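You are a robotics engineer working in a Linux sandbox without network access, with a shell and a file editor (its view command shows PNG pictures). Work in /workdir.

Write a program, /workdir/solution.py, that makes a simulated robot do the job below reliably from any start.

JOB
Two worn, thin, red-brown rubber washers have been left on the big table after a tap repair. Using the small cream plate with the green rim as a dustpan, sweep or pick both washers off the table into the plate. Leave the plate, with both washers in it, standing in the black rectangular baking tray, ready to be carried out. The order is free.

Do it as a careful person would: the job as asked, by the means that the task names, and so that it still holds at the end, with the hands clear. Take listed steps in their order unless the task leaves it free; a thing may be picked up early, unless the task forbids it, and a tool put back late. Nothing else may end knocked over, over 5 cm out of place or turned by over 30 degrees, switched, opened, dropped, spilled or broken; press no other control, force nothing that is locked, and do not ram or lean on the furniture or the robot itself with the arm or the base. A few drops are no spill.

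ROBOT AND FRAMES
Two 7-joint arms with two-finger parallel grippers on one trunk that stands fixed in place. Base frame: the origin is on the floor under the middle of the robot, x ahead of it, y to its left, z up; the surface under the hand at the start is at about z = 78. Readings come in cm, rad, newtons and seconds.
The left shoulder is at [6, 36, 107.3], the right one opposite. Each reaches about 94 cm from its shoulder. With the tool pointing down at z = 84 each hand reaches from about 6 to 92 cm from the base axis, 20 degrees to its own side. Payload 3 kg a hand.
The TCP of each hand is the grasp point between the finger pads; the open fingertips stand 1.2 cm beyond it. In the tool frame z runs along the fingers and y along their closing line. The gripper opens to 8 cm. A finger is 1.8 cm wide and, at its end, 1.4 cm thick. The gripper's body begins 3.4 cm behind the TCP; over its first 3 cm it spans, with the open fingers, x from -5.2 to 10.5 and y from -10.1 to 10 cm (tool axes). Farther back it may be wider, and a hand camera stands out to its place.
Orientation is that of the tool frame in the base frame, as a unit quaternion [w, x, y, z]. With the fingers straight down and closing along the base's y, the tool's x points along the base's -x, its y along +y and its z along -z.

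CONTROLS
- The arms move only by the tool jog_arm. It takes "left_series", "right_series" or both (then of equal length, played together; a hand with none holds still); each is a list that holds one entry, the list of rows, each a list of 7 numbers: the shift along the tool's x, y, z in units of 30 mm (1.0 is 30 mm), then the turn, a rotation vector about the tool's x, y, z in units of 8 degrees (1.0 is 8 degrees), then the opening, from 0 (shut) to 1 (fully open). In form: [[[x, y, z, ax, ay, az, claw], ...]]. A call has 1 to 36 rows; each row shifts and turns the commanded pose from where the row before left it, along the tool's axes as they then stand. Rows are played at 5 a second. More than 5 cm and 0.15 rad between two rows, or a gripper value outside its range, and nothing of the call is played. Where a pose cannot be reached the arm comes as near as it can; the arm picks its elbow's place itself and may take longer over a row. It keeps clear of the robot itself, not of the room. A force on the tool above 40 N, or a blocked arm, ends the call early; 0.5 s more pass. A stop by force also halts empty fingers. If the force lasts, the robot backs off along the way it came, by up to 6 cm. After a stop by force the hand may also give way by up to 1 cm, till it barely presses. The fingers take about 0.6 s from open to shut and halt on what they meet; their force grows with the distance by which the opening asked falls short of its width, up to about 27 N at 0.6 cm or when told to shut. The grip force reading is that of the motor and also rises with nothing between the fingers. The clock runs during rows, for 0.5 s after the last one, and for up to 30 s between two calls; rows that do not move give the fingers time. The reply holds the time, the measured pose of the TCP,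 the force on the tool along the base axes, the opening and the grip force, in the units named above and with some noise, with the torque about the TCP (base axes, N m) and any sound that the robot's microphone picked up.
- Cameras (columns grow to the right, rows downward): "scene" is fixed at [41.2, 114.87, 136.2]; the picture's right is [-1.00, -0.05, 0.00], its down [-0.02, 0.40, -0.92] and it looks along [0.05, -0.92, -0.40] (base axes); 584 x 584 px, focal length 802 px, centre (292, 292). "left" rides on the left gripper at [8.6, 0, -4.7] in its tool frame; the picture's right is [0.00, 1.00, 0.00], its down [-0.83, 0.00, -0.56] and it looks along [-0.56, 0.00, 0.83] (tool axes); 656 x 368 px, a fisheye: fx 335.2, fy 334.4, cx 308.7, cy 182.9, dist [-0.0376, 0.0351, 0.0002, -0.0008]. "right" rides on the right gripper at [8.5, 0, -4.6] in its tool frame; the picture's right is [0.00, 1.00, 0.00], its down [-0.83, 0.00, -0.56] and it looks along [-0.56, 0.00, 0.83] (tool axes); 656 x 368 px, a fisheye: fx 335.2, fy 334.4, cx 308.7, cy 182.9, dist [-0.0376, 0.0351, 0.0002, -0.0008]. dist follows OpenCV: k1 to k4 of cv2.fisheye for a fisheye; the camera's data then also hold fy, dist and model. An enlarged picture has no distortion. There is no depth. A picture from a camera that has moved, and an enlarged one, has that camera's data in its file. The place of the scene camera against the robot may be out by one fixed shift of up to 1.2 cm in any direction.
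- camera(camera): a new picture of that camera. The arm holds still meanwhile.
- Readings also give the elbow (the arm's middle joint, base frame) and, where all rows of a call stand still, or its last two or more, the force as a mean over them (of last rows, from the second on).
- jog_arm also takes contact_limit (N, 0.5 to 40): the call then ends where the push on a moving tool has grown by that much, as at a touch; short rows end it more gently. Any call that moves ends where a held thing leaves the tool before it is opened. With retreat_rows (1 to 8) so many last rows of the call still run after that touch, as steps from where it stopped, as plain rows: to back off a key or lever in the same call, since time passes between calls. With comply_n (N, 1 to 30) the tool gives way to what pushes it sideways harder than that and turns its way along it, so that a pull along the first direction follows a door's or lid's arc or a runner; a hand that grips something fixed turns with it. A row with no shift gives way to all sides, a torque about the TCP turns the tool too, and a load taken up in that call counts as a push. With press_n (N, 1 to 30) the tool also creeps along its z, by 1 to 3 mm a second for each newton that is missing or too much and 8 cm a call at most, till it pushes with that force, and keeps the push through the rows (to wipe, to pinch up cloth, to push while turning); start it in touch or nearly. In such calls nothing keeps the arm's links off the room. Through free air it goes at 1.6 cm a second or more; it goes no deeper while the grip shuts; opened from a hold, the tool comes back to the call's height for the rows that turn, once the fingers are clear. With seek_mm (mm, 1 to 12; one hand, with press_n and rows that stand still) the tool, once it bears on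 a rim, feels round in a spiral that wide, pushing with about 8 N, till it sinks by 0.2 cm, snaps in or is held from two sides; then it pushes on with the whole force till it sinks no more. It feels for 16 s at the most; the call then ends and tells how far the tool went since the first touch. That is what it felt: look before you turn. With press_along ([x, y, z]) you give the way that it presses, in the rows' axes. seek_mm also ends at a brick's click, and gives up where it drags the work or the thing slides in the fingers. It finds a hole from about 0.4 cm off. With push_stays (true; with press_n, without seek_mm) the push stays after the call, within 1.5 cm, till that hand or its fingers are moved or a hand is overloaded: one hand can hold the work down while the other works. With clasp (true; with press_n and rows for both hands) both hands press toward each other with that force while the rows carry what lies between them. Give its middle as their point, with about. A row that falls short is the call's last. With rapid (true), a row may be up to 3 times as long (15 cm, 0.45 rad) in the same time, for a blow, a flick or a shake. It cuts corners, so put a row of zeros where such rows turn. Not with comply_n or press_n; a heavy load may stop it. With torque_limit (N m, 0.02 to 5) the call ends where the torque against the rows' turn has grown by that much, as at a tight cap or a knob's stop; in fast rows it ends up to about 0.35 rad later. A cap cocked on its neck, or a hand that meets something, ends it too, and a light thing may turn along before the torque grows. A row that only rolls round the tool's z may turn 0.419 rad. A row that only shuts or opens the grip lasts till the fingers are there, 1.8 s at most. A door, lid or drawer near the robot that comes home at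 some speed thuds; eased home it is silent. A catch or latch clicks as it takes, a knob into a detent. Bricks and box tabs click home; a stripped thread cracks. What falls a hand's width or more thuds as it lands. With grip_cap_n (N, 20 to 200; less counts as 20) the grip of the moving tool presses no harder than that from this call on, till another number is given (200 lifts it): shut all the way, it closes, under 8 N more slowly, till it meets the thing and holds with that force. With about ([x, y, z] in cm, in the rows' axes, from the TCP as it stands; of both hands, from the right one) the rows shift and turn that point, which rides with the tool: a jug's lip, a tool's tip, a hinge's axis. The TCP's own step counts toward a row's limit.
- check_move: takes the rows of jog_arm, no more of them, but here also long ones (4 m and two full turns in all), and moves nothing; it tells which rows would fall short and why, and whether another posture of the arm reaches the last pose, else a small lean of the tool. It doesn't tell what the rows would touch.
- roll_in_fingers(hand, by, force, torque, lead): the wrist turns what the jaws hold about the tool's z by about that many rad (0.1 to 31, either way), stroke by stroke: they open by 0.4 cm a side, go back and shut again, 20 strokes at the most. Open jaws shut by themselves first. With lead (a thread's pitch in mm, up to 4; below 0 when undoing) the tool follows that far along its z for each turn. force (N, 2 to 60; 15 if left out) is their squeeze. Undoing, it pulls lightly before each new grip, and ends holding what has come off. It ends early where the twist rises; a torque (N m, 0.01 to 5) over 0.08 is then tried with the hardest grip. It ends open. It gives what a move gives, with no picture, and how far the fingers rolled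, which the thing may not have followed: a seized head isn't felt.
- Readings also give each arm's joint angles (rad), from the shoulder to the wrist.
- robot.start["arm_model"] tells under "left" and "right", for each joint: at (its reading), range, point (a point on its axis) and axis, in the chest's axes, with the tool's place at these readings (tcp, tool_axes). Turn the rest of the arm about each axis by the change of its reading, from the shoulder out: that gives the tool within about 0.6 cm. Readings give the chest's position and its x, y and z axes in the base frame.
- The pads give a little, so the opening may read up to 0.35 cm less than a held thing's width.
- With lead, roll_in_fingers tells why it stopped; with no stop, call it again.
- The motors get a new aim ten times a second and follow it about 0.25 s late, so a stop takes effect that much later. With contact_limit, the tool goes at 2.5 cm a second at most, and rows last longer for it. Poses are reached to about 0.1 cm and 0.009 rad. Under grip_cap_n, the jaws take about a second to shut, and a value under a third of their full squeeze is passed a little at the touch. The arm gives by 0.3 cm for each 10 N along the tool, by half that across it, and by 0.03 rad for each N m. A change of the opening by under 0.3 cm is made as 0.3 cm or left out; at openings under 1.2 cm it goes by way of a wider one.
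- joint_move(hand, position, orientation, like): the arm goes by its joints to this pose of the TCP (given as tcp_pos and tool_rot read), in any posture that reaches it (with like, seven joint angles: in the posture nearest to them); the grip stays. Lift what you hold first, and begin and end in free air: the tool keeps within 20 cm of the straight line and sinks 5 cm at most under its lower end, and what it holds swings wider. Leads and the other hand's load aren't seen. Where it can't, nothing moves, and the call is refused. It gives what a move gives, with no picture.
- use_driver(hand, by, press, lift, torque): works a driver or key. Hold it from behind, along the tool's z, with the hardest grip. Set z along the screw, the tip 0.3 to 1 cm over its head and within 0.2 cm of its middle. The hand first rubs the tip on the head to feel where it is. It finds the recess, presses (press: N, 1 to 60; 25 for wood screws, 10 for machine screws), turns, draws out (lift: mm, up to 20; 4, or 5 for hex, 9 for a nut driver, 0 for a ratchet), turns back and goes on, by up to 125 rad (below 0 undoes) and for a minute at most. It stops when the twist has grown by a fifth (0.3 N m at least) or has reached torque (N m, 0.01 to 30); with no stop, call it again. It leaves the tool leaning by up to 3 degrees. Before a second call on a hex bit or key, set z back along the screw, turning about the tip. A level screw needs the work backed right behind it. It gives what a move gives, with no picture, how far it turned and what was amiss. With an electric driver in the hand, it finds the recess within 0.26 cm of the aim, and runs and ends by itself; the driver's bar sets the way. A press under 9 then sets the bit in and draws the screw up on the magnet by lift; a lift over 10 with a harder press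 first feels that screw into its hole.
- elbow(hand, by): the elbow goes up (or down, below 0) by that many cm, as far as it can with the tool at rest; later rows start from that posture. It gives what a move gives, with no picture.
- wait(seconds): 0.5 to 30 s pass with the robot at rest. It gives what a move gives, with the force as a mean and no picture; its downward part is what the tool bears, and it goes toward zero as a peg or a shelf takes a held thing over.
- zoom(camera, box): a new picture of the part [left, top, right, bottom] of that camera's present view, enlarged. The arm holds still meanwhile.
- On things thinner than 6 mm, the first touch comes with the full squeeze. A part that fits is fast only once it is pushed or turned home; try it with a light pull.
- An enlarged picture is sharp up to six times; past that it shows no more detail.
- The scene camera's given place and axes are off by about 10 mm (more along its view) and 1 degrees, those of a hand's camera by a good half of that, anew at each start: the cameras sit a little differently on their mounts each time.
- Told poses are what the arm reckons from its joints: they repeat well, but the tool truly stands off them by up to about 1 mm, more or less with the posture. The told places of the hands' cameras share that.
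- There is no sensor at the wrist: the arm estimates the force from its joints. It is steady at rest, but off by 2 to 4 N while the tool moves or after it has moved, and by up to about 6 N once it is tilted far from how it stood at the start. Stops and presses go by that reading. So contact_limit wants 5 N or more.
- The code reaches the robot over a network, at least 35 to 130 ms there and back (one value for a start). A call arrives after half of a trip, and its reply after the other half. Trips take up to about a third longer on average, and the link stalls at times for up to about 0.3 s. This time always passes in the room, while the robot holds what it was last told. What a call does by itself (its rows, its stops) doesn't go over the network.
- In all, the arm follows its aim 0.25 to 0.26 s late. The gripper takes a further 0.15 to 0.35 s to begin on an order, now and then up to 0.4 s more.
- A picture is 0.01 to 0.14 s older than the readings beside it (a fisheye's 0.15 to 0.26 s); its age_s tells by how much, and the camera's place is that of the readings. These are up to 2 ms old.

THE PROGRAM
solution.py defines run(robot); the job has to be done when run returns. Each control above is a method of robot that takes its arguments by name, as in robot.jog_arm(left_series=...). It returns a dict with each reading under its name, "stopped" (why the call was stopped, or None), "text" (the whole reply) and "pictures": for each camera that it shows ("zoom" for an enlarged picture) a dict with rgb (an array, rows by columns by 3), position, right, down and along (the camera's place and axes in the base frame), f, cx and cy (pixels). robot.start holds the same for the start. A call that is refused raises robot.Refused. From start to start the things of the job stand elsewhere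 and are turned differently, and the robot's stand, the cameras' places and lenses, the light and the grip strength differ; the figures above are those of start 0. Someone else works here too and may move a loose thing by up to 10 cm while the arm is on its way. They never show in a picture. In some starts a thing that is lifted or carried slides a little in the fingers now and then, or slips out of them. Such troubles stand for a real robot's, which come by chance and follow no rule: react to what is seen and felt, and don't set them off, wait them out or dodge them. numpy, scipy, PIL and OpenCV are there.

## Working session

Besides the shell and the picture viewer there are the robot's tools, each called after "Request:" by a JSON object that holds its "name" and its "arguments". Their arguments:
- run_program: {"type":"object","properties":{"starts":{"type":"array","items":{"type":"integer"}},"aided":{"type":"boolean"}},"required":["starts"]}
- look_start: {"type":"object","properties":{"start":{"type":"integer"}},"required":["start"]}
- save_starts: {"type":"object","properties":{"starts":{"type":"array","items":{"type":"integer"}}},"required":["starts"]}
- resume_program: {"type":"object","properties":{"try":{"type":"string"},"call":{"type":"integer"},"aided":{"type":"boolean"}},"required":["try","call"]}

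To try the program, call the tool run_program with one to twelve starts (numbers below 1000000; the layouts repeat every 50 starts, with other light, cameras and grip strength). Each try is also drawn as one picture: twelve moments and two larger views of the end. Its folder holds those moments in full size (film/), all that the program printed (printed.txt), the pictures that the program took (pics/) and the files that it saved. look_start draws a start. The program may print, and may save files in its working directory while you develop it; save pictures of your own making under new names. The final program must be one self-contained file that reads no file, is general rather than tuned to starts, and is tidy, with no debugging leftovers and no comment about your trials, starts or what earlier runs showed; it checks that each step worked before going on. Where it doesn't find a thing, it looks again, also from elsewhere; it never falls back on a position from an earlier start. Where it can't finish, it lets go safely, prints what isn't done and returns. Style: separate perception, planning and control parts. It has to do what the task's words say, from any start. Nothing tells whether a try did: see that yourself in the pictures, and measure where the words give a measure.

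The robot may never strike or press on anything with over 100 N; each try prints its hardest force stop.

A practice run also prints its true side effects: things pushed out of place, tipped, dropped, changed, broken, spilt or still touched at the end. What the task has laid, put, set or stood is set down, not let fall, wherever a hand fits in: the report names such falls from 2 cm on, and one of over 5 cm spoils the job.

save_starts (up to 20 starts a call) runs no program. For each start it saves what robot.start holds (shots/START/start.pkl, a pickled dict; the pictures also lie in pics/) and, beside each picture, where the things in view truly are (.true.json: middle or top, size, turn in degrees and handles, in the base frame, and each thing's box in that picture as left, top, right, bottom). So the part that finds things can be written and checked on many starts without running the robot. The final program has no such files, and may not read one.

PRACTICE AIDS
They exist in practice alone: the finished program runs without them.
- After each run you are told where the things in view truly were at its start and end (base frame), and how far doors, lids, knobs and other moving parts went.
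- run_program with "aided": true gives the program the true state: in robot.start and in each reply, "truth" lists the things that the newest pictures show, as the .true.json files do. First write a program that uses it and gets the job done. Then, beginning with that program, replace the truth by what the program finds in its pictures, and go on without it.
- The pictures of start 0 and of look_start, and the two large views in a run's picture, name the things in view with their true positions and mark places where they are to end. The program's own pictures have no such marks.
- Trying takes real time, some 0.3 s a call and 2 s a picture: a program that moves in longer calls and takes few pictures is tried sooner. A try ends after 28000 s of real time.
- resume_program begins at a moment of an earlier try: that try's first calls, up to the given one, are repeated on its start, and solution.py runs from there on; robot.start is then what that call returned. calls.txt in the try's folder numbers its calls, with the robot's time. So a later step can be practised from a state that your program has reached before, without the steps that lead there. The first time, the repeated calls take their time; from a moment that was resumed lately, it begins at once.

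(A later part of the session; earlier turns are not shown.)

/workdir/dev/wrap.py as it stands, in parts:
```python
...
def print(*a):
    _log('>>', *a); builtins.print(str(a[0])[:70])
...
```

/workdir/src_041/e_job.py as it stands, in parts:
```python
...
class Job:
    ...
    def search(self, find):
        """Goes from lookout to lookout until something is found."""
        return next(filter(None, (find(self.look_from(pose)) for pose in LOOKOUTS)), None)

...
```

View /workdir/runs/042_start223/film.png

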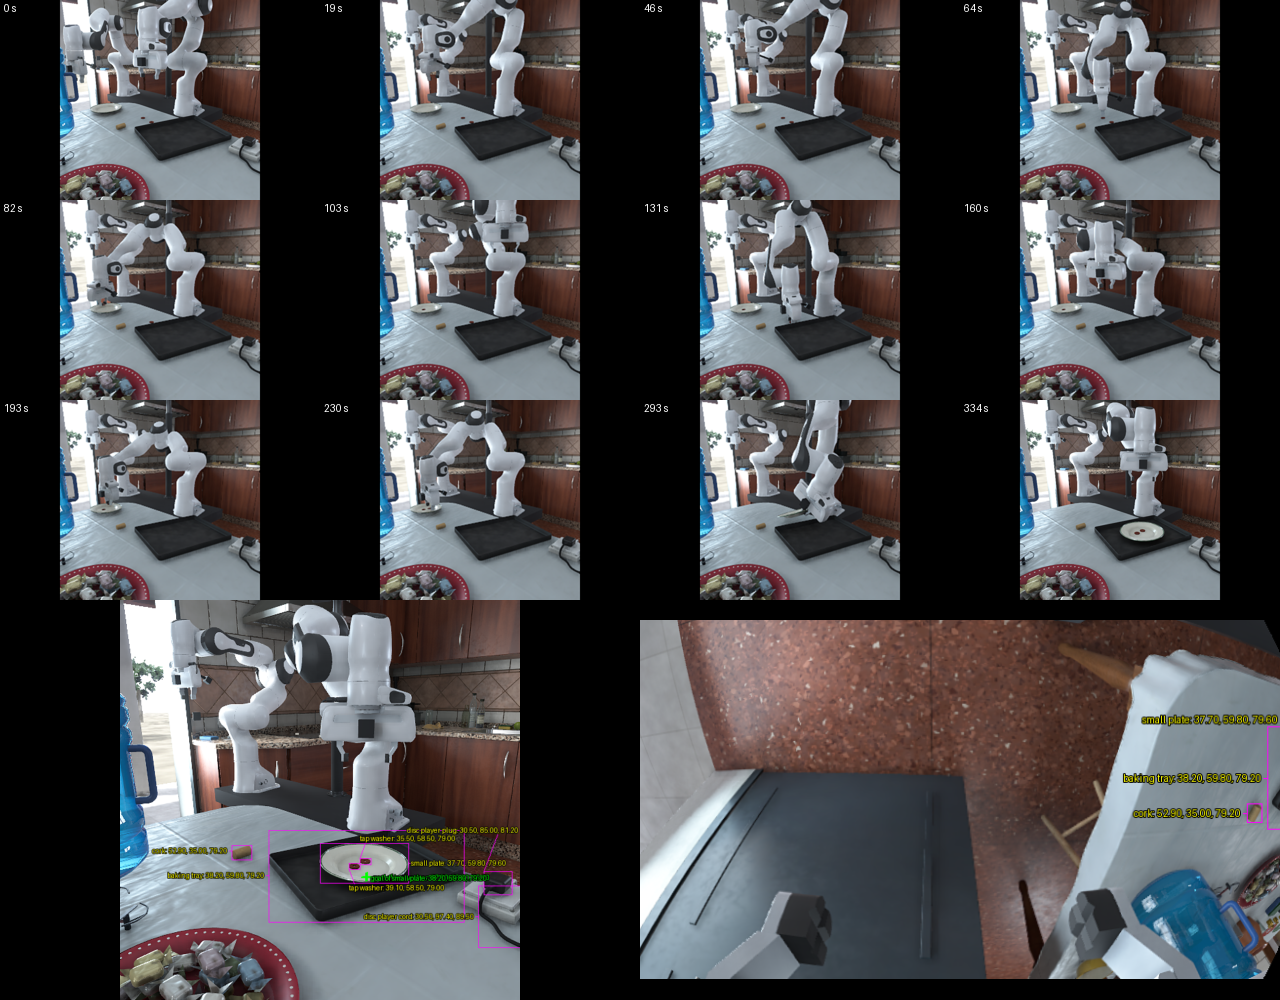

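```bash
cd /workdir && sed -n 63,112p runs/042_start223/calls.txt | tr '\n' ';'; echo; echo; sed -n 26,95p runs/042_start221/calls.txt | tr '\n' ';'; echo; echo; grep -n "feel_down\|set_opening\|elbow" runs/039_start123/log.txt | sed -n 1,26p | cut -c1-150
```

```text
63 109.8 s camera;64 111.8 s jog_arm;65 112.9 s wait;66 116.3 s jog_arm;67 117.5 s jog_arm;68 118.6 s jog_arm;69 119.7 s wait;70 119.8 s camera;71 122.2 s jog_arm;72 123.3 s wait;73 123.4 s camera;74 124.3 s jog_arm;75 125.3 s wait;76 127.3 s jog_arm;77 128.4 s wait;78 131.2 s jog_arm;79 132.2 s jog_arm;80 135.4 s jog_arm;81 136.8 s jog_arm;82 137.9 s wait;83 141.2 s jog_arm;84 142.3 s wait;85 142.4 s camera;86 147.1 s jog_arm;87 148.2 s wait;88 148.3 s camera;89 151.6 s jog_arm;90 152.7 s wait;91 152.8 s camera;92 154.6 s jog_arm;93 155.7 s wait;94 159.9 s jog_arm;95 161.2 s jog_arm;96 162.2 s jog_arm;97 163.3 s wait;98 163.4 s camera;99 164.5 s jog_arm;100 168.3 s jog_arm;101 169.5 s jog_arm;102 172.1 s jog_arm;103 173.2 s wait;104 173.2 s camera;105 174.1 s jog_arm;106 175.2 s wait;107 177.2 s jog_arm;108 178.3 s wait;109 181.1 s jog_arm;110 182.8 s jog_arm;111 183.9 s wait;112 185.3 s jog_arm;

26 48.9 s jog_arm;27 50.0 s wait;28 53.5 s jog_arm;29 55.9 s joint_move;30 57.3 s jog_arm;31 58.3 s jog_arm;32 59.4 s wait;33 59.5 s camera;34 62.0 s jog_arm;35 63.5 s elbow;36 64.6 s wait;37 64.7 s camera;38 65.5 s jog_arm;39 66.7 s wait;40 68.7 s jog_arm;41 69.7 s wait;42 72.5 s jog_arm;43 74.2 s jog_arm;44 75.4 s wait;45 76.8 s jog_arm;46 84.8 s jog_arm;47 85.9 s wait;48 86.0 s camera;49 87.2 s wait;50 89.0 s jog_arm;51 90.0 s wait;52 91.7 s jog_arm;53 93.2 s jog_arm;54 94.2 s wait;55 97.5 s jog_arm;56 98.8 s jog_arm;57 100.0 s wait;58 105.4 s jog_arm;59 106.5 s wait;60 106.6 s camera;61 111.3 s jog_arm;62 112.4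 s wait;63 112.5 s camera;64 114.5 s jog_arm;65 115.5 s wait;66 117.4 s jog_arm;67 119.0 s jog_arm;68 120.0 s jog_arm;69 121.1 s wait;70 121.2 s camera;71 123.6 s jog_arm;72 124.8 s wait;73 124.8 s camera;74 125.7 s jog_arm;75 126.8 s wait;76 128.8 s jog_arm;77 129.9 s wait;78 132.5 s jog_arm;79 134.2 s jog_arm;80 135.3 s wait;81 136.7 s jog_arm;82 142.3 s jog_arm;83 143.4 s wait;84 143.5 s camera;85 144.7 s wait;86 146.5 s jog_arm;87 147.6 s wait;88 149.2 s jog_arm;89 150.2 s jog_arm;90 151.3 s wait;91 154.5 s jog_arm;92 156.1 s jog_arm;93 157.2 s wait;94 163.6 s jog_arm;95 164.7 s wait;

18:26 reach_for_washer/travel/set_opening t49 p[39.2, 9.9, 101.9] w4.2 F[0, 0, -1] q[2.5, 0.2, 0.9, -0.1]  
20:29 reach_for_washer/travel/swing_elbow_in t56 p[41.5, 40.4, 98.0] w4.2 F[1, 2, 0] q[2.8, 0.5, 0.9, -1.3]  
28:40 do_next_part/fetch_washer/feel_down t69 p[37.6, 39.6, 80.0] w4.2 F[2, 0, 0] q[2.8, 1.4, 0.6, -1.4]  
29:42 do_next_part/fetch_washer/feel_down t72 p[37.7, 39.6, 79.2] w4.2 F[1, 1, 1] q[2.8, 1.4, 0.6, -1.5]  !! stopped in row 10 (left hand): the force 
31:43 do_next_part/fetch_washer/set_opening t74 p[37.7, 39.6, 79.2] w2.25 F[1, 1, 1] q[2.8, 1.4, 0.6, -1.5] washer(37.6,39.6,78.2)/2 washer(37.0,31.8,
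35:50 fetch_washer/lay_washer_down/feel_down t88 p[46.3, 4.0, 80.5] w2.25 F[1, 1, 0] q[2.2, 1.1, 0.8, -1.2] washer(46.3,4.1,79.5)/2 washer(37.0,31.8,7
36:52 fetch_washer/lay_washer_down/feel_down t91 p[46.3, 4.0, 80.0] w2.25 F[2, 2, 1] q[2.2, 1.1, 0.7, -1.2] washer(46.3,4.1,79.0)/2 washer(37.0,31.8,7
38:53 fetch_washer/lay_washer_down/set_opening t92 p[46.3, 4.0, 80.0] w2.85 F[2, 2, 1] q[2.2, 1.1, 0.7, -1.2] washer(46.3,4.1,78.6)/0 washer(37.0,31.8
40:56 look_from/travel/set_opening t98 p[46.3, 4.0, 93.0] w8.0 F[2, -1, 1] q[2.3, 0.8, 0.9, -1.1]  
45:64 reach_for_washer/travel/set_opening t113 p[39.3, 9.9, 102.0] w4.2 F[1, 0, -1] q[2.5, 0.9, 1.3, -0.7]  
53:76 do_next_part/fetch_washer/feel_down t128 p[37.1, 31.7, 79.9] w4.2 F[1, 1, 0] q[2.8, 1.3, 0.5, -1.4]  
54:78 do_next_part/fetch_washer/feel_down t132 p[37.1, 31.8, 79.2] w4.2 F[0, 1, 0] q[2.8, 1.4, 0.5, -1.5]  !! stopped in row 11 (left hand): the force
56:79 do_next_part/fetch_washer/set_opening t134 p[37.1, 31.8, 79.2] w2.25 F[0, 1, 0] q[2.8, 1.4, 0.5, -1.5] washer(46.3,4.1,78.6)/0 washer(37.0,31.9,
60:86 fetch_washer/lay_washer_down/feel_down t146 p[42.7, 4.8, 80.5] w2.25 F[1, 1, 1] q[2.3, 1.2, 0.8, -0.1] washer(46.3,4.1,78.6)/0 washer(42.6,4.8,7
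61:88 fetch_washer/lay_washer_down/feel_down t149 p[42.7, 4.8, 80.0] w2.25 F[2, 2, 1] q[2.3, 1.2, 0.8, -0.1] washer(46.3,4.1,78.6)/0 washer(42.6,4.8,7
63:89 fetch_washer/lay_washer_down/set_opening t150 p[42.7, 4.8, 80.0] w2.85 F[2, 2, 1] q[2.3, 1.2, 0.8, -0.1] washer(46.3,4.1,78.6)/0 washer(42.6,4.8
65:92 look_from/travel/set_opening t156 p[42.7, 4.8, 93.1] w8.0 F[1, 0, 0] q[2.4, 0.9, 1.0, 0.1]  
71:101 reach_for_plate/travel/set_opening t171 p[39.5, 9.9, 101.9] w6.5 F[1, 1, 0] q[2.5, 0.6, 1.1, -0.5]  
76:109 move_plate/hook_plate/feel_down t182 p[44.8, 12.4, 80.3] w6.5 F[0, 0, 0] q[2.5, 1.2, 0.6, -0.3]  
77:111 move_plate/hook_plate/feel_down t186 p[44.8, 12.4, 79.6] w6.5 F[0, 0, 1] q[2.4, 1.2, 0.6, -0.3]  !! stopped in row 11 (left hand): the force on
81:114 move_plate/hook_plate/set_opening t197 p[44.9, 10.7, 80.2] w2.5 F[0, -1, 5] q[2.4, 1.2, 0.6, -0.3] plate(45.2,3.6,79.5)/3 washer(46.6,2.3,78.9)
130:170 look_from/travel/set_opening t275 p[37.2, 66.7, 93.0] w7.97 F[2, 1, -1] q[2.5, 0.2, 0.7, -0.8]  
```

```bash
cd /workdir && ls -t dev/hack_* | head -8; for r in 034 035; do for d in runs/${r}_*; do echo "== $d"; grep -v "^[0-9]" $d/log.txt | cut -c1-170 | head -14; done; done 2>/dev/null | head -90; echo; grep -h "passed its limit" runs/03[369]_*/log.txt | cut -c1-170 | head
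```

```text
dev/hack_rise.py
dev/hack_swing.py
dev/hack_hover.py
dev/hack_touch2.py
dev/hack_touch.py
dev/hack_near.py
dev/hack_map.py
dev/hack_slip.py
== runs/034_start121
EXP [31.3  24.09 79.41] -40.39170032322943 -12.0 24.235966180349937
T p0.1 - q6 0.35 rise 0.00 Fz 1.3 stopped in row 10 (left hand): the force on the tool changed by as much as was asked; the commanded pose now lies on the row's line, as 
T p0.03 - q6 0.35 rise 0.02 Fz 0.6 stopped in row 11 (left hand): the force on the tool changed by as much as was asked; the commanded pose now lies on the row's line, as
T eased - q6 0.35 rise 0.02 Fz 2.7 None
T p0.1 - q6 0.35 rise -0.01 Fz 2.2 
T p0.03 40 q6 0.36 rise 0.03 Fz 0.9 
T eased - q6 0.35 rise 0.02 Fz 5.0 
T p0.1 - q6 0.35 rise 0.03 Fz 1.4 
T p0.03 - q6 0.35 rise 0.02 Fz 0.6 
T eased - q6 0.35 rise 0.01 Fz 3.0 
T p0.1 - q6 0.35 rise 0.03 Fz 1.8 
T p0.03 40 q6 0.36 rise 0.02 Fz 1.1 
T eased - q6 0.35 rise 0.01 Fz 3.0 
T p0.1 - q6 0.35 rise 0.03 Fz 1.2 
== runs/034_start47
EXP [31.81 40.97 79.41] 10.835938640215799 -12.0 22.73599862462611
T p0.1 - q6 0.39 rise 0.03 Fz 1.1 stopped in row 9 (left hand): the force on the tool changed by as much as was asked; the commanded pose now lies on the row's line, as f
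T p0.03 40 q6 0.38 rise -0.01 Fz 3.3 stopped in row 7 (left hand): the force on the tool passed its limit at 40 N (the readings are from after the stop); the commanded po
T eased 70 q6 0.36 rise -0.02 Fz 2.3 stopped in row 11 (left hand): the force on the tool passed its limit at 70 N (the readings are from after the stop); the commanded p
T p0.1 - q6 0.35 rise 0.01 Fz 2.4 
T p0.03 97 q6 0.35 rise 0.01 Fz 4.1 
T eased - q6 0.35 rise 0.02 Fz 3.1 
T p0.1 40 q6 0.35 rise -0.05 Fz 2.1 
T p0.03 40 q6 0.35 rise 0.00 Fz 1.8 
T eased 40 q6 0.35 rise -0.03 Fz 1.1 
T p0.1 - q6 0.35 rise -0.04 Fz 2.3 
T p0.03 40 q6 0.35 rise 0.01 Fz 2.9 
T eased 40 q6 0.35 rise -0.06 Fz 2.6 
T p0.1 85 q6 0.35 rise -0.01 Fz 1.8 
== runs/035_start121
H c0.12 lean -12.0 s24 touch None z 0.19 w 2.22->2.22 held True
H c0.16 lean -12.0 s24 touch None z 0.14 w 2.22->2.22 held True
H c0.2 lean -12.0 s24 touch None z 0.14 w 2.22->2.22 held True
H c0.24 lean -12.0 s24 touch None z 0.25 w 0.00->0.00 held False
H c0.12 lean -12.0 s24 touch None z 0.13 w 2.22->2.22 held True
H c0.16 lean -12.0 s24 touch None z 0.17 w 2.22->2.22 held True
H setback stopped in row 1 (left hand): the force on the tool passed its limit at 66 N (th
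== runs/035_start123
H c0.12 lean 0.0 s24 touch None z 0.04 w 2.25->2.25 held True
H c0.16 lean 0.0 s24 touch None z 0.12 w 2.23->2.23 held True
H setback stopped in row 1 (left hand): the force on the tool passed its limit at 47 N (th
H c0.24 lean 0.0 s24 touch None z 0.24 w 2.20->2.20 held True
H c0.12 lean 0.0 s24 touch None z 0.03 w 2.23->2.23 held True
H setback stopped in row 1 (left hand): the force on the tool passed its limit at 40 N (th
H setback stopped in row 1 (left hand): the force on the tool passed its limit at 218 N (t
== runs/035_start47
H c0.12 lean -12.0 s23 touch None z 0.18 w 2.22->2.22 held True
H c0.16 lean -12.0 s23 touch None z 0.12 w 2.22->2.22 held True
H setback stopped in row 1 (left hand): the force on the tool passed its limit at 140 N (t
H setback stopped in row 1 (left hand): the force on the tool passed its limit at 40 N (th
H c0.12 lean -12.0 s22 touch None z 0.12 w 2.18->2.18 held True
H c0.16 lean -12.0 s22 touch None z 0.17 w 2.22->2.22 held True
H setback stopped in row 1 (left hand): the force on the tool passed its limit at 99 N (th

42 do_next_part/fetch_washer/feel_down t71 p[31.2, 24.0, 79.4] w4.22 F[0, 0, 1] q[2.9, 1.1, 0.7, -1.0]  !! stopped in row 11 (left hand): the force on the tool passed its
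```

```bash
cd /workdir && cat > solution.py <<'E'
def run(robot):
    s = robot.start
    for k in ("time", "stopped", "left_tcp_pos", "left_tool_rot", "left_contact_force", "left_opening", "left_grip_force", "left_joint angles", "left_elbow"):
        print(k, s.get(k))
    print([t['centre'] for t in s.get('truth', []) if t['name'] == 'tap washer'])
E
python -m py_compile solution.py && echo OK
```

```text
OK
```

Request:
{"name": "resume_program", "arguments": {"try": "042_start223", "call": 78, "aided": true}}

```text
start 223: the program ran to its end; ended at 131 s after 0 calls; force stops 0; side effects: none; picture: runs/043_start223/film.png
truly, at the start (base frame, cm): tap washer middle [37.6, 39.6, 78.1], turned 90.0 degrees; small plate middle [45.0, 5.4, 79.2], turned -61.0 degrees; tap washer middle [37.0, 31.8, 78.1], turned 176.0 degrees; baking tray middle [38.2, 59.8, 79.2], turned -17.0 degrees; empty carboy middle [79.5, 18.0, 103.0], turned 148.0 degrees; cork middle [52.9, 35.0, 79.2], turned 90.0 degrees; glass stopper middle [83.8, 32.8, 84.7], turned 90.0 degrees
truly, at the end (base frame, cm): tap washer middle [37.6, 39.6, 78.1], turned 90.0 degrees; small plate middle [45.0, 5.4, 79.2], turned -61.0 degrees; tap washer middle [46.2, 4.0, 78.6], turned 144.0 degrees; baking tray middle [38.2, 59.8, 79.2], turned -17.0 degrees; cork middle [52.9, 35.0, 79.2], turned 90.0 degrees
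time 131.2
stopped stopped in row 11 (left hand): the force on the tool changed by as much as was asked; the commanded pose now lies on the row's line, as far along as the tool got
left_tcp_pos [37.67, 39.58, 79.26]
left_tool_rot [-0.002, 0.204, 0.979, 0.0]
left_contact_force [-0.4, -0.5, 2.0]
left_opening 4.19
left_grip_force 0.1
left_joint angles [-1.866, -0.398, 2.07, 2.826, 1.25, 0.367, -1.403]
left_elbow [17.61, 22.9, 134.9]
[[37.6, 39.6, 78.1], [46.2, 4.0, 78.6]]
```

Request:
{"name": "resume_program", "arguments": {"try": "042_start223", "call": 79, "aided": true}}

```text
start 223: the program ran to its end; ended at 132 s after 0 calls; force stops 1, the hardest at 40 N; side effects: none; picture: runs/044_start223/film.png
truly, at the start (base frame, cm): tap washer middle [37.6, 39.6, 78.1], turned 90.0 degrees; small plate middle [45.0, 5.4, 79.2], turned -61.0 degrees; tap washer middle [37.0, 31.8, 78.1], turned 176.0 degrees; baking tray middle [38.2, 59.8, 79.2], turned -17.0 degrees; empty carboy middle [79.5, 18.0, 103.0], turned 148.0 degrees; cork middle [52.9, 35.0, 79.2], turned 90.0 degrees; glass stopper middle [83.8, 32.8, 84.7], turned 90.0 degrees
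truly, at the end (base frame, cm): tap washer middle [37.6, 39.6, 78.1], turned 90.0 degrees; small plate middle [45.0, 5.4, 79.2], turned -61.0 degrees; tap washer middle [46.2, 4.0, 78.6], turned 144.0 degrees; baking tray middle [38.2, 59.8, 79.2], turned -17.0 degrees; cork middle [52.9, 35.0, 79.2], turned 90.0 degrees
time 132.2
stopped stopped in row 1 (left hand): the force on the tool passed its limit at 40 N (the readings are from after the stop); the commanded pose is now the measured one
left_tcp_pos [37.66, 39.55, 79.26]
left_tool_rot [-0.001, 0.205, 0.979, -0.001]
left_contact_force [0.4, -0.8, 1.3]
left_opening 3.01
left_grip_force 0.0
left_joint angles [-1.866, -0.398, 2.07, 2.826, 1.251, 0.367, -1.405]
left_elbow [17.49, 22.92, 134.9]
[[37.6, 39.6, 78.1], [46.2, 4.0, 78.6]]
```

```bash
cd /workdir && cp solution.py dev/print_start.py && cp dev/final_candidate_2.py solution.py && md5sum solution.py
```

```text
981d669835cb03d68648cacccb962840  solution.py
```

```bash
cd /workdir && cp dev/print_start.py solution.py && python - <<'E'
import re,glob
rows=[]
for f in sorted(glob.glob('runs/03[369]_*/log.txt')):
    for l in open(f):
        if 'feel_down' in l and 'stopped' in l and 'lay_washer' not in l:
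            p=eval(re.search(r' p(\[.*?\])',l).group(1)); q=eval(re.search(r' q(\[.*?\])',l).group(1))
            d=((p[0]-6)**2+(p[1]-36)**2)**.5
            if d<40: rows.append((q[2],q[0],round(d),l.split()[1].split('/')[-2],'HARD' if 'passed its' in l else '',f.split('/')[1]))
for r in sorted(rows): print(*r)
E
```

```text
0.1 2.9 31 fetch_washer  033_start123
0.2 2.9 32 fetch_washer  033_start123
0.2 2.9 32 fetch_washer  033_start124
0.2 2.9 32 fetch_washer  033_start74
0.2 2.9 32 fetch_washer  036_start124
0.2 2.9 32 hook_plate  036_start124
0.3 3.0 27 fetch_washer  039_start47
0.4 2.8 31 fetch_washer  036_start123
0.4 2.8 32 hook_plate  039_start124
0.4 3.0 26 fetch_washer  033_start47
0.5 2.7 36 hook_plate  039_start47
0.5 2.8 31 fetch_washer  039_start123
0.5 2.8 32 fetch_washer  036_start123
0.5 2.8 32 fetch_washer  039_start124
0.5 2.9 29 fetch_washer  039_start121
0.6 2.6 38 fetch_washer  033_start97
0.6 2.6 38 fetch_washer  036_start97
0.6 2.6 38 fetch_washer  039_start97
0.6 2.6 38 hook_plate  033_start124
0.6 2.7 38 fetch_washer  033_start47
0.6 2.7 38 fetch_washer  036_start47
0.6 2.7 38 fetch_washer  039_start47
0.6 2.8 32 fetch_washer  039_start123
0.6 2.9 29 fetch_washer  033_start121
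0.6 2.9 29 fetch_washer  036_start121
0.6 2.9 29 fetch_washer  039_start71
0.7 2.9 27 fetch_washer  039_start97
0.7 2.9 28 fetch_washer HARD 033_start121
0.8 2.6 37 hook_plate  033_start47
0.8 2.9 27 fetch_washer  036_start97
0.8 2.9 28 fetch_washer  036_start121
0.8 2.9 28 fetch_washer  039_start121
0.8 2.9 28 fetch_washer  039_start71
0.9 2.9 28 fetch_washer  036_start71
1.0 2.9 26 fetch_washer  033_start97
1.1 2.6 37 hook_plate  036_start97
1.1 2.8 33 hook_plate  033_start74
1.2 2.6 37 hook_plate  033_start97
1.2 2.7 36 hook_plate  039_start97
1.3 2.8 29 fetch_washer  033_start97
1.3 2.9 29 fetch_washer  036_start71
1.4 2.6 37 hook_plate  036_start97
```

Request:
{"name": "resume_program", "arguments": {"try": "042_start221", "call": 42}}

```text
start 221: the program ran to its end; ended at 73 s after 0 calls; force stops 0; side effects: none; picture: runs/045_start221/film.png
truly, at the start (base frame, cm): tap washer middle [34.5, 39.5, 78.1], turned -87.0 degrees; small plate middle [49.5, 5.9, 79.2], turned -94.0 degrees; tap washer middle [31.3, 23.9, 78.1], turned -66.0 degrees; baking tray middle [43.5, 58.5, 79.2], turned 10.0 degrees; cork middle [52.9, 35.0, 79.2], turned 90.0 degrees; empty carboy middle [79.5, 18.0, 103.0], turned 148.0 degrees
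truly, at the end (base frame, cm): tap washer middle [34.5, 39.5, 78.1], turned -87.0 degrees; small plate middle [49.5, 5.9, 79.2], turned -94.0 degrees; tap washer middle [31.3, 23.9, 78.1], turned -66.0 degrees; baking tray middle [43.5, 58.5, 79.2], turned 10.0 degrees; cork middle [52.9, 35.0, 79.2], turned 90.0 degrees
time 72.5
stopped stopped in row 11 (left hand): the force on the tool changed by as much as was asked; the commanded pose now lies on the row's line, as far along as the tool got
left_tcp_pos [34.52, 39.33, 79.25]
left_tool_rot [-0.001, 0.524, 0.852, -0.001]
left_contact_force [0.4, -0.1, 0.7]
left_opening 4.2
left_grip_force 0.1
left_joint angles [-1.581, -0.581, 1.888, 2.889, 1.485, 0.552, -2.21]
left_elbow [14.01, 16.6, 132.3]
[]
```

Request:
{"name": "resume_program", "arguments": {"try": "042_start221", "call": 78}}

```text
start 221: the program ran to its end; ended at 133 s after 0 calls; force stops 0; side effects: none; picture: runs/046_start221/film.png
truly, at the start (base frame, cm): tap washer middle [34.5, 39.5, 78.1], turned -87.0 degrees; small plate middle [49.5, 5.9, 79.2], turned -94.0 degrees; tap washer middle [31.3, 23.9, 78.1], turned -66.0 degrees; baking tray middle [43.5, 58.5, 79.2], turned 10.0 degrees; cork middle [52.9, 35.0, 79.2], turned 90.0 degrees; empty carboy middle [79.5, 18.0, 103.0], turned 148.0 degrees
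truly, at the end (base frame, cm): tap washer middle [51.0, 4.9, 78.6], turned -89.0 degrees; small plate middle [49.5, 5.9, 79.2], turned -94.0 degrees; tap washer middle [31.3, 23.9, 78.1], turned -66.0 degrees; baking tray middle [43.5, 58.5, 79.2], turned 10.0 degrees; cork middle [52.9, 35.0, 79.2], turned 90.0 degrees
time 133.0
stopped stopped in row 11 (left hand): the force on the tool changed by as much as was asked; the commanded pose now lies on the row's line, as far along as the tool got
left_tcp_pos [31.36, 23.67, 79.25]
left_tool_rot [-0.001, 0.465, 0.885, 0.0]
left_contact_force [-0.4, 0.2, 0.8]
left_opening 4.16
left_grip_force 0.1
left_joint angles [-0.89, -0.806, 1.834, 2.899, 1.592, 0.771, -1.515]
left_elbow [-3.09, 12.1, 127.6]
[]
```

```bash
cd /workdir && cp dev/final_candidate_2.py solution.py && md5sum solution.py
```

```text
981d669835cb03d68648cacccb962840  solution.py
```

```bash
cd /workdir && sed -n 96,175p runs/042_start221/calls.txt | sed 's/ s jog_arm/j/; s/ s wait/w/; s/ s camera/c/; s/ s / /' | tr '\n' ';'; echo; grep -n "hook_plate\|put_plate\|lay_washer" runs/039_start121/log.txt | cut -d: -f2- | cut -c1-135 | tail -13
```

```text
96 164.8c;97 169.5j;98 170.6w;99 170.7c;100 171.3 check_move;101 172.5j;102 173.6w;103 176.9j;104 179.5j;105 180.6w;106 180.7c;107 181.5j;108 182.6w;109 184.6j;110 185.7w;111 188.6j;112 190.6j;113 193.7j;114 199.2j;115 200.3w;116 206.6j;117 208.7j;118 209.8w;119 209.9c;120 211.9j;121 213.0w;122 213.1c;123 215.0j;124 216.1w;125 216.2c;126 218.2j;127 219.3w;128 219.4c;129 221.2j;130 222.3w;131 222.4c;132 224.3j;133 225.4w;134 225.5c;135 227.4j;136 228.5w;137 228.6c;138 230.6j;139 231.7w;140 231.8c;141 233.9j;142 235.0w;143 235.2c;144 237.4j;145 238.5w;146 238.6c;147 241.0j;148 242.1w;149 242.2c;150 244.6j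;151 245.8w;152 245.9c;153 248.6j;154 249.7w;155 249.8c;156 252.4j;157 253.5w;158 253.6c;159 256.2j;160 257.3w;161 257.4c;162 260.5j;163 267.1j;164 268.2w;165 271.8j;166 274.2j;167 275.4j;168 276.5w;169 279.5j;170 280.6w;171 280.7c;172 282.6j;173 283.8w;174 283.9c;
89 fetch_washer/lay_washer_down/feel_down t150 p[50.7, 8.2, 80.4] w2.26 F[1, 0, 1] q[2.2, 1.2, 0.9, -2.0] washer(51.2,4.7,78.6)/0 washe
90 lay_washer_down/feel_down/settle t151 p[50.7, 8.2, 80.4] w2.26 F[1, 0, 1] q[2.2, 1.2, 0.9, -2.0] washer(51.2,4.7,78.6)/0 washer(50.6
91 fetch_washer/lay_washer_down/feel_down t152 p[50.7, 8.1, 80.0] w2.26 F[0, 0, 2] q[2.2, 1.2, 0.9, -2.0] washer(51.2,4.7,78.6)/0 washe
92 fetch_washer/lay_washer_down/set_opening t154 p[50.7, 8.1, 80.0] w2.85 F[0, 0, 2] q[2.2, 1.2, 0.9, -2.0] washer(51.2,4.7,78.6)/0 was
110 move_plate/hook_plate/move t185 p[42.7, 5.5, 82.8] w6.51 F[0, -1, 1] q[2.4, 1.5, 1.1, -1.6]  
112 move_plate/hook_plate/feel_down t188 p[42.7, 5.5, 80.2] w6.51 F[0, 0, 2] q[2.4, 1.5, 1.1, -1.6]  
114 move_plate/hook_plate/feel_down t192 p[42.7, 5.5, 79.6] w6.51 F[0, 0, 2] q[2.4, 1.5, 1.1, -1.7]  !! stopped in row 11 (left hand): 
115 move_plate/hook_plate/move t194 p[44.0, 5.6, 79.6] w6.59 F[-6, -1, 8] q[2.3, 1.5, 1.1, -1.7] plate(49.7,5.9,79.2)/0 washer(51.4,4.7
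116 move_plate/hook_plate/move_while_opening t197 p[44.3, 5.6, 79.9] w3.51 F[0, 0, 1] q[2.3, 1.6, 1.0, -1.7] plate(50.9,6.0,79.3)/2 was
117 move_plate/hook_plate/set_opening t203 p[44.4, 5.6, 80.3] w2.29 F[-2, 0, 10] q[2.4, 1.6, 1.0, -1.7] plate(51.3,6.0,79.5)/4 washer(5
165 move_plate/put_plate_down/move t264 p[48.0, 55.0, 82.8] w0.59 F[-1, 0, 5] q[2.3, 1.1, 1.2, -0.1] plate(43.3,59.1,81.0)/16 washer(43
166 move_plate/put_plate_down/move_while_opening t270 p[48.9, 54.2, 80.3] w6.47 F[0, -1, -1] q[2.4, 1.4, 1.1, -0.3] plate(43.5,58.9,79.
168 move_plate/put_plate_down/move t275 p[48.9, 54.2, 84.3] w6.47 F[1, 0, 0] q[2.4, 1.3, 1.2, -0.3]  
```

```bash
cd /workdir && cp dev/print_start.py solution.py && echo swapped
```

```text
swapped
```

Request:
{"name": "resume_program", "arguments": {"try": "042_start221", "call": 111}}

```text
start 221: the program ran to its end; ended at 190 s after 0 calls; force stops 0; side effects: none; picture: runs/047_start221/film.png
truly, at the start (base frame, cm): tap washer middle [34.5, 39.5, 78.1], turned -87.0 degrees; small plate middle [49.5, 5.9, 79.2], turned -94.0 degrees; tap washer middle [31.3, 23.9, 78.1], turned -66.0 degrees; baking tray middle [43.5, 58.5, 79.2], turned 10.0 degrees; cork middle [52.9, 35.0, 79.2], turned 90.0 degrees; empty carboy middle [79.5, 18.0, 103.0], turned 148.0 degrees
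truly, at the end (base frame, cm): tap washer middle [51.0, 4.9, 78.6], turned -89.0 degrees; small plate middle [49.5, 5.9, 79.2], turned -94.0 degrees; tap washer middle [50.5, 8.1, 78.6], turned -112.0 degrees; baking tray middle [43.5, 58.5, 79.2], turned 10.0 degrees; cork middle [52.9, 35.0, 79.2], turned 90.0 degrees; empty carboy middle [79.5, 18.0, 103.0], turned 148.0 degrees
time 189.6
stopped stopped in row 12 (left hand): the force on the tool changed by as much as was asked; the commanded pose now lies on the row's line, as far along as the tool got
left_tcp_pos [42.55, 6.45, 79.62]
left_tool_rot [0.028, 0.737, 0.675, 0.027]
left_contact_force [-1.3, -1.4, 0.7]
left_opening 6.49
left_grip_force 0.4
left_joint angles [-1.016, -1.222, 1.861, 2.386, 1.55, 1.047, -1.868]
left_elbow [-3.39, 5.9, 115.9]
[]
```

```bash
cd /workdir && cp dev/final_candidate_2.py solution.py && md5sum solution.py
```

```text
981d669835cb03d68648cacccb962840  solution.py
```

Request:
{"name": "run_program", "arguments": {"starts": [224,225,226,227,228,229,230,231,232,233,234,235], "aided": false}}

```text
start 224: the program ran to its end; ended at 546 s after 330 calls; force stops 0; side effects: none; picture: runs/048_start224/film.png
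truly, at the start (base frame, cm): tap washer middle [36.9, 42.4, 78.1], turned 2.0 degrees; small plate middle [32.8, 20.9, 79.2], turned 112.0 degrees; tap washer middle [47.0, 33.5, 78.1], turned -175.0 degrees; baking tray middle [53.5, 62.1, 79.2], turned -92.0 degrees; cork middle [52.9, 35.0, 79.2], turned 90.0 degrees; empty carboy middle [79.5, 18.0, 103.0], turned 148.0 degrees; disc player plug middle [30.5, 85.0, 81.2], turned 90.0 degrees
truly, at the end (base frame, cm): tap washer middle [33.1, 28.3, 80.0], turned -11.0 degrees; small plate middle [32.8, 20.9, 79.2], turned 113.0 degrees; tap washer middle [32.7, 19.1, 78.6], turned 145.0 degrees; baking tray middle [53.5, 62.1, 79.2], turned -92.0 degrees; cork middle [52.9, 35.0, 79.2], turned 90.0 degrees
Setback: stopped in row 15 (left hand): the held thing left the tool; the commanded pose is now the measured one.
Setback: the washer is not where it was.
Setback: the washer is not where it was.
Setback: the washer is not where it was.
Setback: the washer is not where it was.
Setback: the washer is not where it was.
Setback: the washer is not where it was.
Setback: the washer is not where it was.
Setback: the washer is not where it was.
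Setback: the washer is not where it was.
Setback: the washer is not where it was.
Setback: the washer is not where it was.
Setback: the washer is not where it was.
Setback: the washer is not where it was.
Setback: the washer is not where it was.
Not done: 1 of the 2 washers not in the plate; the plate does not stand in the tray.

start 225: the program ran to its end; ended at 252 s after 157 calls; force stops 0; side effects: none; picture: runs/048_start225/film.png
truly, at the start (base frame, cm): tap washer middle [60.7, 11.9, 78.1], turned 88.0 degrees; small plate middle [40.2, -5.0, 79.2], turned -105.0 degrees; tap washer middle [63.7, -1.6, 78.1], turned -130.0 degrees; baking tray middle [76.8, 20.3, 79.2], turned -48.0 degrees; cork middle [69.2, -5.6, 79.2], turned 45.0 degrees; empty carboy middle [76.0, -36.4, 103.0], turned 103.0 degrees
truly, at the end (base frame, cm): tap washer middle [80.4, 21.2, 79.0], turned 123.0 degrees; small plate middle [76.6, 20.1, 79.6], turned -131.0 degrees; tap washer middle [75.3, 16.6, 79.0], turned -177.0 degrees; baking tray middle [76.8, 20.3, 79.2], turned -48.0 degrees; cork middle [69.2, -5.6, 79.2], turned 45.0 degrees; disc player plug middle [88.8, 45.6, 81.2], turned 45.0 degrees; disc player cord middle [97.5, 54.4, 89.5]
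Setback: stopped in row 27 (left hand): the held thing left the tool; the commanded pose is now the measured one.
Done: the plate stands in the tray with both washers in it.

start 226: the program ran to its end; ended at 288 s after 179 calls; force stops 0; side effects: none; picture: runs/048_start226/film.png
truly, at the start (base frame, cm): tap washer middle [59.3, 3.9, 78.1], turned 164.0 degrees; small plate middle [39.5, -23.6, 79.2], turned -127.0 degrees; tap washer middle [43.2, 9.3, 78.1], turned 91.0 degrees; baking tray middle [84.7, 14.7, 79.2], turned -47.0 degrees; empty carboy middle [72.4, -40.0, 103.0], turned 103.0 degrees; cork middle [65.7, -9.1, 79.2], turned 45.0 degrees; disc player plug middle [85.2, 42.1, 81.2], turned 45.0 degrees; glass stopper middle [86.0, -32.5, 84.7], turned 45.0 degrees
truly, at the end (base frame, cm): tap washer middle [80.2, 16.0, 79.0], turned 85.0 degrees; small plate middle [81.6, 17.9, 79.6], turned -96.0 degrees; tap washer middle [83.0, 16.6, 79.0], turned 96.0 degrees; baking tray middle [84.7, 14.7, 79.2], turned -47.0 degrees; disc player plug middle [85.2, 42.1, 81.2], turned 45.0 degrees; cork middle [65.7, -9.1, 79.2], turned 45.0 degrees; disc player cord middle [94.0, 50.9, 89.5]; wrapped sweet middle [106.3, 1.8, 80.8], turned -147.0 degrees; wrapped sweet middle [102.3, -4.7, 80.8], turned -97.0 degrees; wrapped sweet middle [103.9, -1.2, 79.2], turned -122.0 degrees; wrapped sweet middle [106.4, -3.1, 82.4], turned -143.0 degrees
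Done: the plate stands in the tray with both washers in it.

start 227: the program ran to its end; ended at 270 s after 164 calls; force stops 0; side effects: none; picture: runs/048_start227/film.png
truly, at the start (base frame, cm): tap washer middle [57.2, 0.1, 78.1], turned 48.0 degrees; small plate middle [46.7, -22.8, 79.2], turned -78.0 degrees; tap washer middle [43.6, 2.4, 78.1], turned 95.0 degrees; baking tray middle [70.9, 15.8, 79.2], turned 46.0 degrees; cork middle [65.7, -16.2, 79.2], turned 45.0 degrees; empty carboy middle [72.4, -47.0, 103.0], turned 103.0 degrees; disc player plug middle [85.2, 35.0, 81.2], turned 45.0 degrees; glass stopper middle [86.0, -39.6, 84.7], turned 45.0 degrees; disc player cord middle [94.0, 43.8, 89.5]
truly, at the end (base frame, cm): tap washer middle [73.6, 15.3, 79.0], turned 138.0 degrees; small plate middle [71.0, 15.9, 79.6], turned -69.0 degrees; tap washer middle [71.7, 18.2, 79.0], turned 90.0 degrees; baking tray middle [70.9, 15.8, 79.2], turned 46.0 degrees; disc player plug middle [85.2, 35.0, 81.2], turned 45.0 degrees; cork middle [65.7, -16.2, 79.2], turned 45.0 degrees; disc player cord middle [94.0, 43.8, 89.5]
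Done: the plate stands in the tray with both washers in it.

start 228: the program ran to its end; ended at 247 s after 161 calls; force stops 0; side effects: none; picture: runs/048_start228/film.png
truly, at the start (base frame, cm): tap washer middle [65.1, 6.2, 78.1], turned 162.0 degrees; small plate middle [45.7, -4.8, 79.2], turned 98.0 degrees; tap washer middle [64.8, -1.9, 78.1], turned -40.0 degrees; baking tray middle [74.7, 27.5, 79.2], turned -134.0 degrees; empty carboy middle [76.0, -36.4, 103.0], turned 103.0 degrees; cork middle [69.2, -5.6, 79.2], turned 45.0 degrees; glass stopper middle [89.5, -29.0, 84.7], turned 45.0 degrees
truly, at the end (base frame, cm): tap washer middle [79.7, 29.1, 79.0], turned -128.0 degrees; small plate middle [75.2, 27.8, 79.6], turned 105.0 degrees; tap washer middle [77.6, 31.8, 79.0], turned -49.0 degrees; baking tray middle [74.7, 27.5, 79.2], turned -134.0 degrees; disc player plug middle [88.8, 45.6, 81.2], turned 45.0 degrees; cork middle [69.2, -5.6, 79.2], turned 45.0 degrees; disc player cord middle [97.5, 54.4, 89.5]
Done: the plate stands in the tray with both washers in it.

start 229: the program ran to its end; ended at 320 s after 195 calls; force stops 0; side effects: none; picture: runs/048_start229/film.png
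truly, at the start (base frame, cm): tap washer middle [67.6, -3.0, 78.1], turned -151.0 degrees; small plate middle [40.9, -4.3, 79.2], turned 11.0 degrees; tap washer middle [56.1, -10.1, 78.1], turned 127.0 degrees; baking tray middle [77.9, 20.8, 79.2], turned -34.0 degrees; empty carboy middle [72.4, -40.0, 103.0], turned 103.0 degrees; cork middle [65.7, -9.1, 79.2], turned 45.0 degrees; glass stopper middle [86.0, -32.5, 84.7], turned 45.0 degrees
truly, at the end (base frame, cm): tap washer middle [82.5, 21.8, 79.0], turned -119.0 degrees; small plate middle [77.9, 20.8, 79.6], turned 11.0 degrees; tap washer middle [81.2, 24.0, 79.0], turned 142.0 degrees; baking tray middle [77.9, 20.8, 79.2], turned -34.0 degrees; disc player plug middle [85.2, 42.1, 81.2], turned 45.0 degrees; disc player cord middle [94.0, 50.9, 89.5]; cork middle [65.7, -9.1, 79.2], turned 45.0 degrees
Setback: the plate has slid in the fingers.
Done: the plate stands in the tray with both washers in it.

start 230: the program ran to its end; ended at 263 s after 170 calls; force stops 0; side effects: none; picture: runs/048_start230/film.png
truly, at the start (base frame, cm): tap washer middle [63.9, -0.2, 78.1], turned 71.0 degrees; small plate middle [36.4, -8.8, 79.2], turned 21.0 degrees; tap washer middle [57.3, -7.6, 78.1], turned 56.0 degrees; baking tray middle [83.6, 17.8, 79.2], turned 141.0 degrees; empty carboy middle [72.4, -40.0, 103.0], turned 103.0 degrees; cork middle [65.7, -9.1, 79.2], turned 45.0 degrees; glass stopper middle [86.0, -32.5, 84.7], turned 45.0 degrees; disc player plug middle [85.2, 42.1, 81.2], turned 45.0 degrees
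truly, at the end (base frame, cm): tap washer middle [84.3, 20.3, 79.0], turned 50.0 degrees; small plate middle [83.6, 17.9, 79.6], turned 24.0 degrees; tap washer middle [86.1, 18.0, 79.0], turned 67.0 degrees; baking tray middle [83.6, 17.8, 79.2], turned 141.0 degrees; disc player plug middle [85.2, 42.1, 81.2], turned 45.0 degrees; disc player cord middle [94.0, 50.9, 89.5]; cork middle [65.7, -9.1, 79.2], turned 45.0 degrees; wrapped sweet middle [106.3, 1.8, 80.8], turned -147.0 degrees; wrapped sweet middle [102.3, -4.7, 80.8], turned -97.0 degrees; wrapped sweet middle [103.9, -1.2, 79.2], turned -122.0 degrees; wrapped sweet middle [106.4, -3.1, 82.4], turned -143.0 degrees; wrapped sweet middle [107.0, -2.7, 80.8], turned -125.0 degrees; wrapped sweet middle [110.1, 2.7, 79.2], turned -172.0 degrees; speaker lead middle [97.8, 55.3, 117.0]; wrapped sweet middle [107.4, -2.1, 79.2], turned -134.0 degrees; wrapped sweet middle [103.1, -8.5, 79.2], turned -73.0 degrees
Done: the plate stands in the tray with both washers in it.

start 231: the program ran to its end; ended at 259 s after 164 calls; force stops 0; side effects: none; picture: runs/048_start231/film.png
truly, at the start (base frame, cm): tap washer middle [58.1, 8.0, 78.1], turned -126.0 degrees; small plate middle [41.4, -9.1, 79.2], turned -171.0 degrees; tap washer middle [61.1, -4.7, 78.1], turned 90.0 degrees; baking tray middle [75.6, 13.2, 79.2], turned 134.0 degrees; cork middle [65.7, -9.1, 79.2], turned 45.0 degrees; empty carboy middle [72.4, -40.0, 103.0], turned 103.0 degrees; disc player plug middle [85.2, 42.1, 81.2], turned 45.0 degrees; glass stopper middle [86.0, -32.5, 84.7], turned 45.0 degrees; disc player cord middle [94.0, 50.9, 89.5]
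truly, at the end (base frame, cm): tap washer middle [72.8, 11.4, 79.0], turned -4.0 degrees; small plate middle [75.5, 12.9, 79.6], turned -143.0 degrees; tap washer middle [75.9, 9.7, 79.0], turned 100.0 degrees; baking tray middle [75.6, 13.2, 79.2], turned 134.0 degrees; cork middle [65.7, -9.1, 79.2], turned 45.0 degrees; disc player plug middle [85.2, 42.1, 81.2], turned 45.0 degrees; wrapped sweet middle [102.3, -4.7, 80.8], turned -97.0 degrees
Done: the plate stands in the tray with both washers in it.

start 232: the program ran to its end; ended at 282 s after 175 calls; force stops 0; side effects: none; picture: runs/048_start232/film.png
truly, at the start (base frame, cm): tap washer middle [56.6, 7.1, 78.1], turned -158.0 degrees; small plate middle [38.7, -21.2, 79.2], turned -26.0 degrees; tap washer middle [52.1, -8.1, 78.1], turned 56.0 degrees; baking tray middle [80.6, 15.5, 79.2], turned 45.0 degrees; empty carboy middle [72.4, -40.0, 103.0], turned 103.0 degrees; cork middle [65.7, -9.1, 79.2], turned 45.0 degrees; glass stopper middle [86.0, -32.5, 84.7], turned 45.0 degrees; disc player plug middle [85.2, 42.1, 81.2], turned 45.0 degrees
truly, at the end (base frame, cm): tap washer middle [78.3, 11.3, 79.0], turned -68.0 degrees; small plate middle [80.4, 15.4, 79.6], turned 11.0 degrees; tap washer middle [82.1, 11.1, 79.0], turned 101.0 degrees; baking tray middle [80.6, 15.5, 79.2], turned 45.0 degrees; disc player plug middle [85.2, 42.1, 81.2], turned 45.0 degrees; cork middle [65.7, -9.1, 79.2], turned 45.0 degrees; disc player cord middle [94.0, 50.9, 89.5]; wrapped sweet middle [102.3, -4.7, 80.8], turned -97.0 degrees; wrapped sweet middle [106.3, 1.8, 80.8], turned -147.0 degrees; wrapped sweet middle [103.9, -1.2, 79.2], turned -122.0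 degrees; wrapped sweet middle [106.4, -3.1, 82.4], turned -143.0 degrees; wrapped sweet middle [107.0, -2.7, 80.8], turned -125.0 degrees
Done: the plate stands in the tray with both washers in it.

start 233: the program ran to its end; ended at 269 s after 164 calls; force stops 0; side effects: none; picture: runs/048_start233/film.png
truly, at the start (base frame, cm): tap washer middle [68.6, 3.9, 78.1], turned 95.0 degrees; small plate middle [42.4, -6.1, 79.2], turned 167.0 degrees; tap washer middle [49.7, 10.7, 78.1], turned -54.0 degrees; baking tray middle [82.5, 17.4, 79.2], turned 126.0 degrees; cork middle [69.2, -5.6, 79.2], turned 45.0 degrees; empty carboy middle [76.0, -36.4, 103.0], turned 103.0 degrees
truly, at the end (base frame, cm): tap washer middle [83.3, 19.9, 79.0], turned 89.0 degrees; small plate middle [82.6, 17.3, 79.6], turned -179.0 degrees; tap washer middle [84.4, 16.4, 79.0], turned -59.0 degrees; baking tray middle [82.5, 17.4, 79.2], turned 126.0 degrees; cork middle [69.2, -5.6, 79.2], turned 45.0 degrees; disc player plug middle [88.8, 45.6, 81.2], turned 45.0 degrees; wrapped sweet middle [105.8, -1.2, 80.8], turned -97.0 degrees; wrapped sweet middle [109.9, 5.3, 80.8], turned -147.0 degrees; wrapped sweet middle [107.4, 2.3, 79.2], turned -122.0 degrees; disc player cord middle [97.5, 54.4, 89.5]; wrapped sweet middle [109.9, 0.4, 82.4], turned -143.0 degrees; wrapped sweet middle [110.6, 0.9, 80.8], turned -125.0 degrees
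Done: the plate stands in the tray with both washers in it.

start 234: the program ran to its end; ended at 283 s after 170 calls; force stops 0; side effects: none; picture: runs/048_start234/film.png
truly, at the start (base frame, cm): tap washer middle [58.5, 8.5, 78.1], turned -86.0 degrees; small plate middle [42.6, -24.9, 79.2], turned 146.0 degrees; tap washer middle [44.5, 4.3, 78.1], turned -52.0 degrees; baking tray middle [77.8, 19.1, 79.2], turned 51.0 degrees; cork middle [65.7, -9.1, 79.2], turned 45.0 degrees; empty carboy middle [72.4, -40.0, 103.0], turned 103.0 degrees; glass stopper middle [86.0, -32.5, 84.7], turned 45.0 degrees
truly, at the end (base frame, cm): tap washer middle [80.0, 23.5, 79.0], turned -31.0 degrees; small plate middle [78.1, 19.3, 79.6], turned -170.0 degrees; tap washer middle [82.5, 20.9, 79.0], turned -20.0 degrees; baking tray middle [77.8, 19.1, 79.2], turned 51.0 degrees; disc player plug middle [85.2, 42.1, 81.2], turned 45.0 degrees; cork middle [65.7, -9.1, 79.2], turned 45.0 degrees; disc player cord middle [94.0, 50.9, 89.5]
Done: the plate stands in the tray with both washers in it.

start 235: the program ran to its end; ended at 259 s after 167 calls; force stops 0; side effects: none; picture: runs/048_start235/film.png
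truly, at the start (base frame, cm): tap washer middle [57.2, 6.7, 78.1], turned -36.0 degrees; small plate middle [47.9, -18.4, 79.2], turned 16.0 degrees; tap washer middle [59.3, -5.2, 78.1], turned 118.0 degrees; baking tray middle [84.9, 16.2, 79.2], turned 138.0 degrees; empty carboy middle [72.4, -40.0, 103.0], turned 103.0 degrees; cork middle [65.7, -9.1, 79.2], turned 45.0 degrees; glass stopper middle [86.0, -32.5, 84.7], turned 45.0 degrees
truly, at the end (base frame, cm): tap washer middle [87.9, 18.5, 79.0], turned -68.0 degrees; small plate middle [85.1, 16.3, 79.6], turned 5.0 degrees; tap washer middle [88.6, 15.1, 79.0], turned 133.0 degrees; baking tray middle [84.9, 16.2, 79.2], turned 138.0 degrees; disc player plug middle [85.2, 42.1, 81.2], turned 45.0 degrees; cork middle [65.7, -9.1, 79.2], turned 45.0 degrees; disc player cord middle [94.0, 50.9, 89.5]; wrapped sweet middle [106.3, 1.8, 80.8], turned -147.0 degrees; wrapped sweet middle [102.3, -4.7, 80.8], turned -97.0 degrees; wrapped sweet middle [103.9, -1.2, 79.2], turned -122.0 degrees; wrapped sweet middle [106.4, -3.1, 82.4], turned -143.0 degrees; wrapped sweet middle [107.0, -2.7, 80.8], turned -125.0 degrees; wrapped sweet middle [110.1, 2.7, 79.2], turned -172.0 degrees; wrapped sweet middle [107.4, -2.1, 79.2], turned -134.0 degrees; wrapped sweet middle [103.1, -8.5, 79.2], turned -73.0 degrees; wrapped sweet middle [113.9, 2.6, 80.8], turned 162.0 degrees
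Done: the plate stands in the tray with both washers in it.
```

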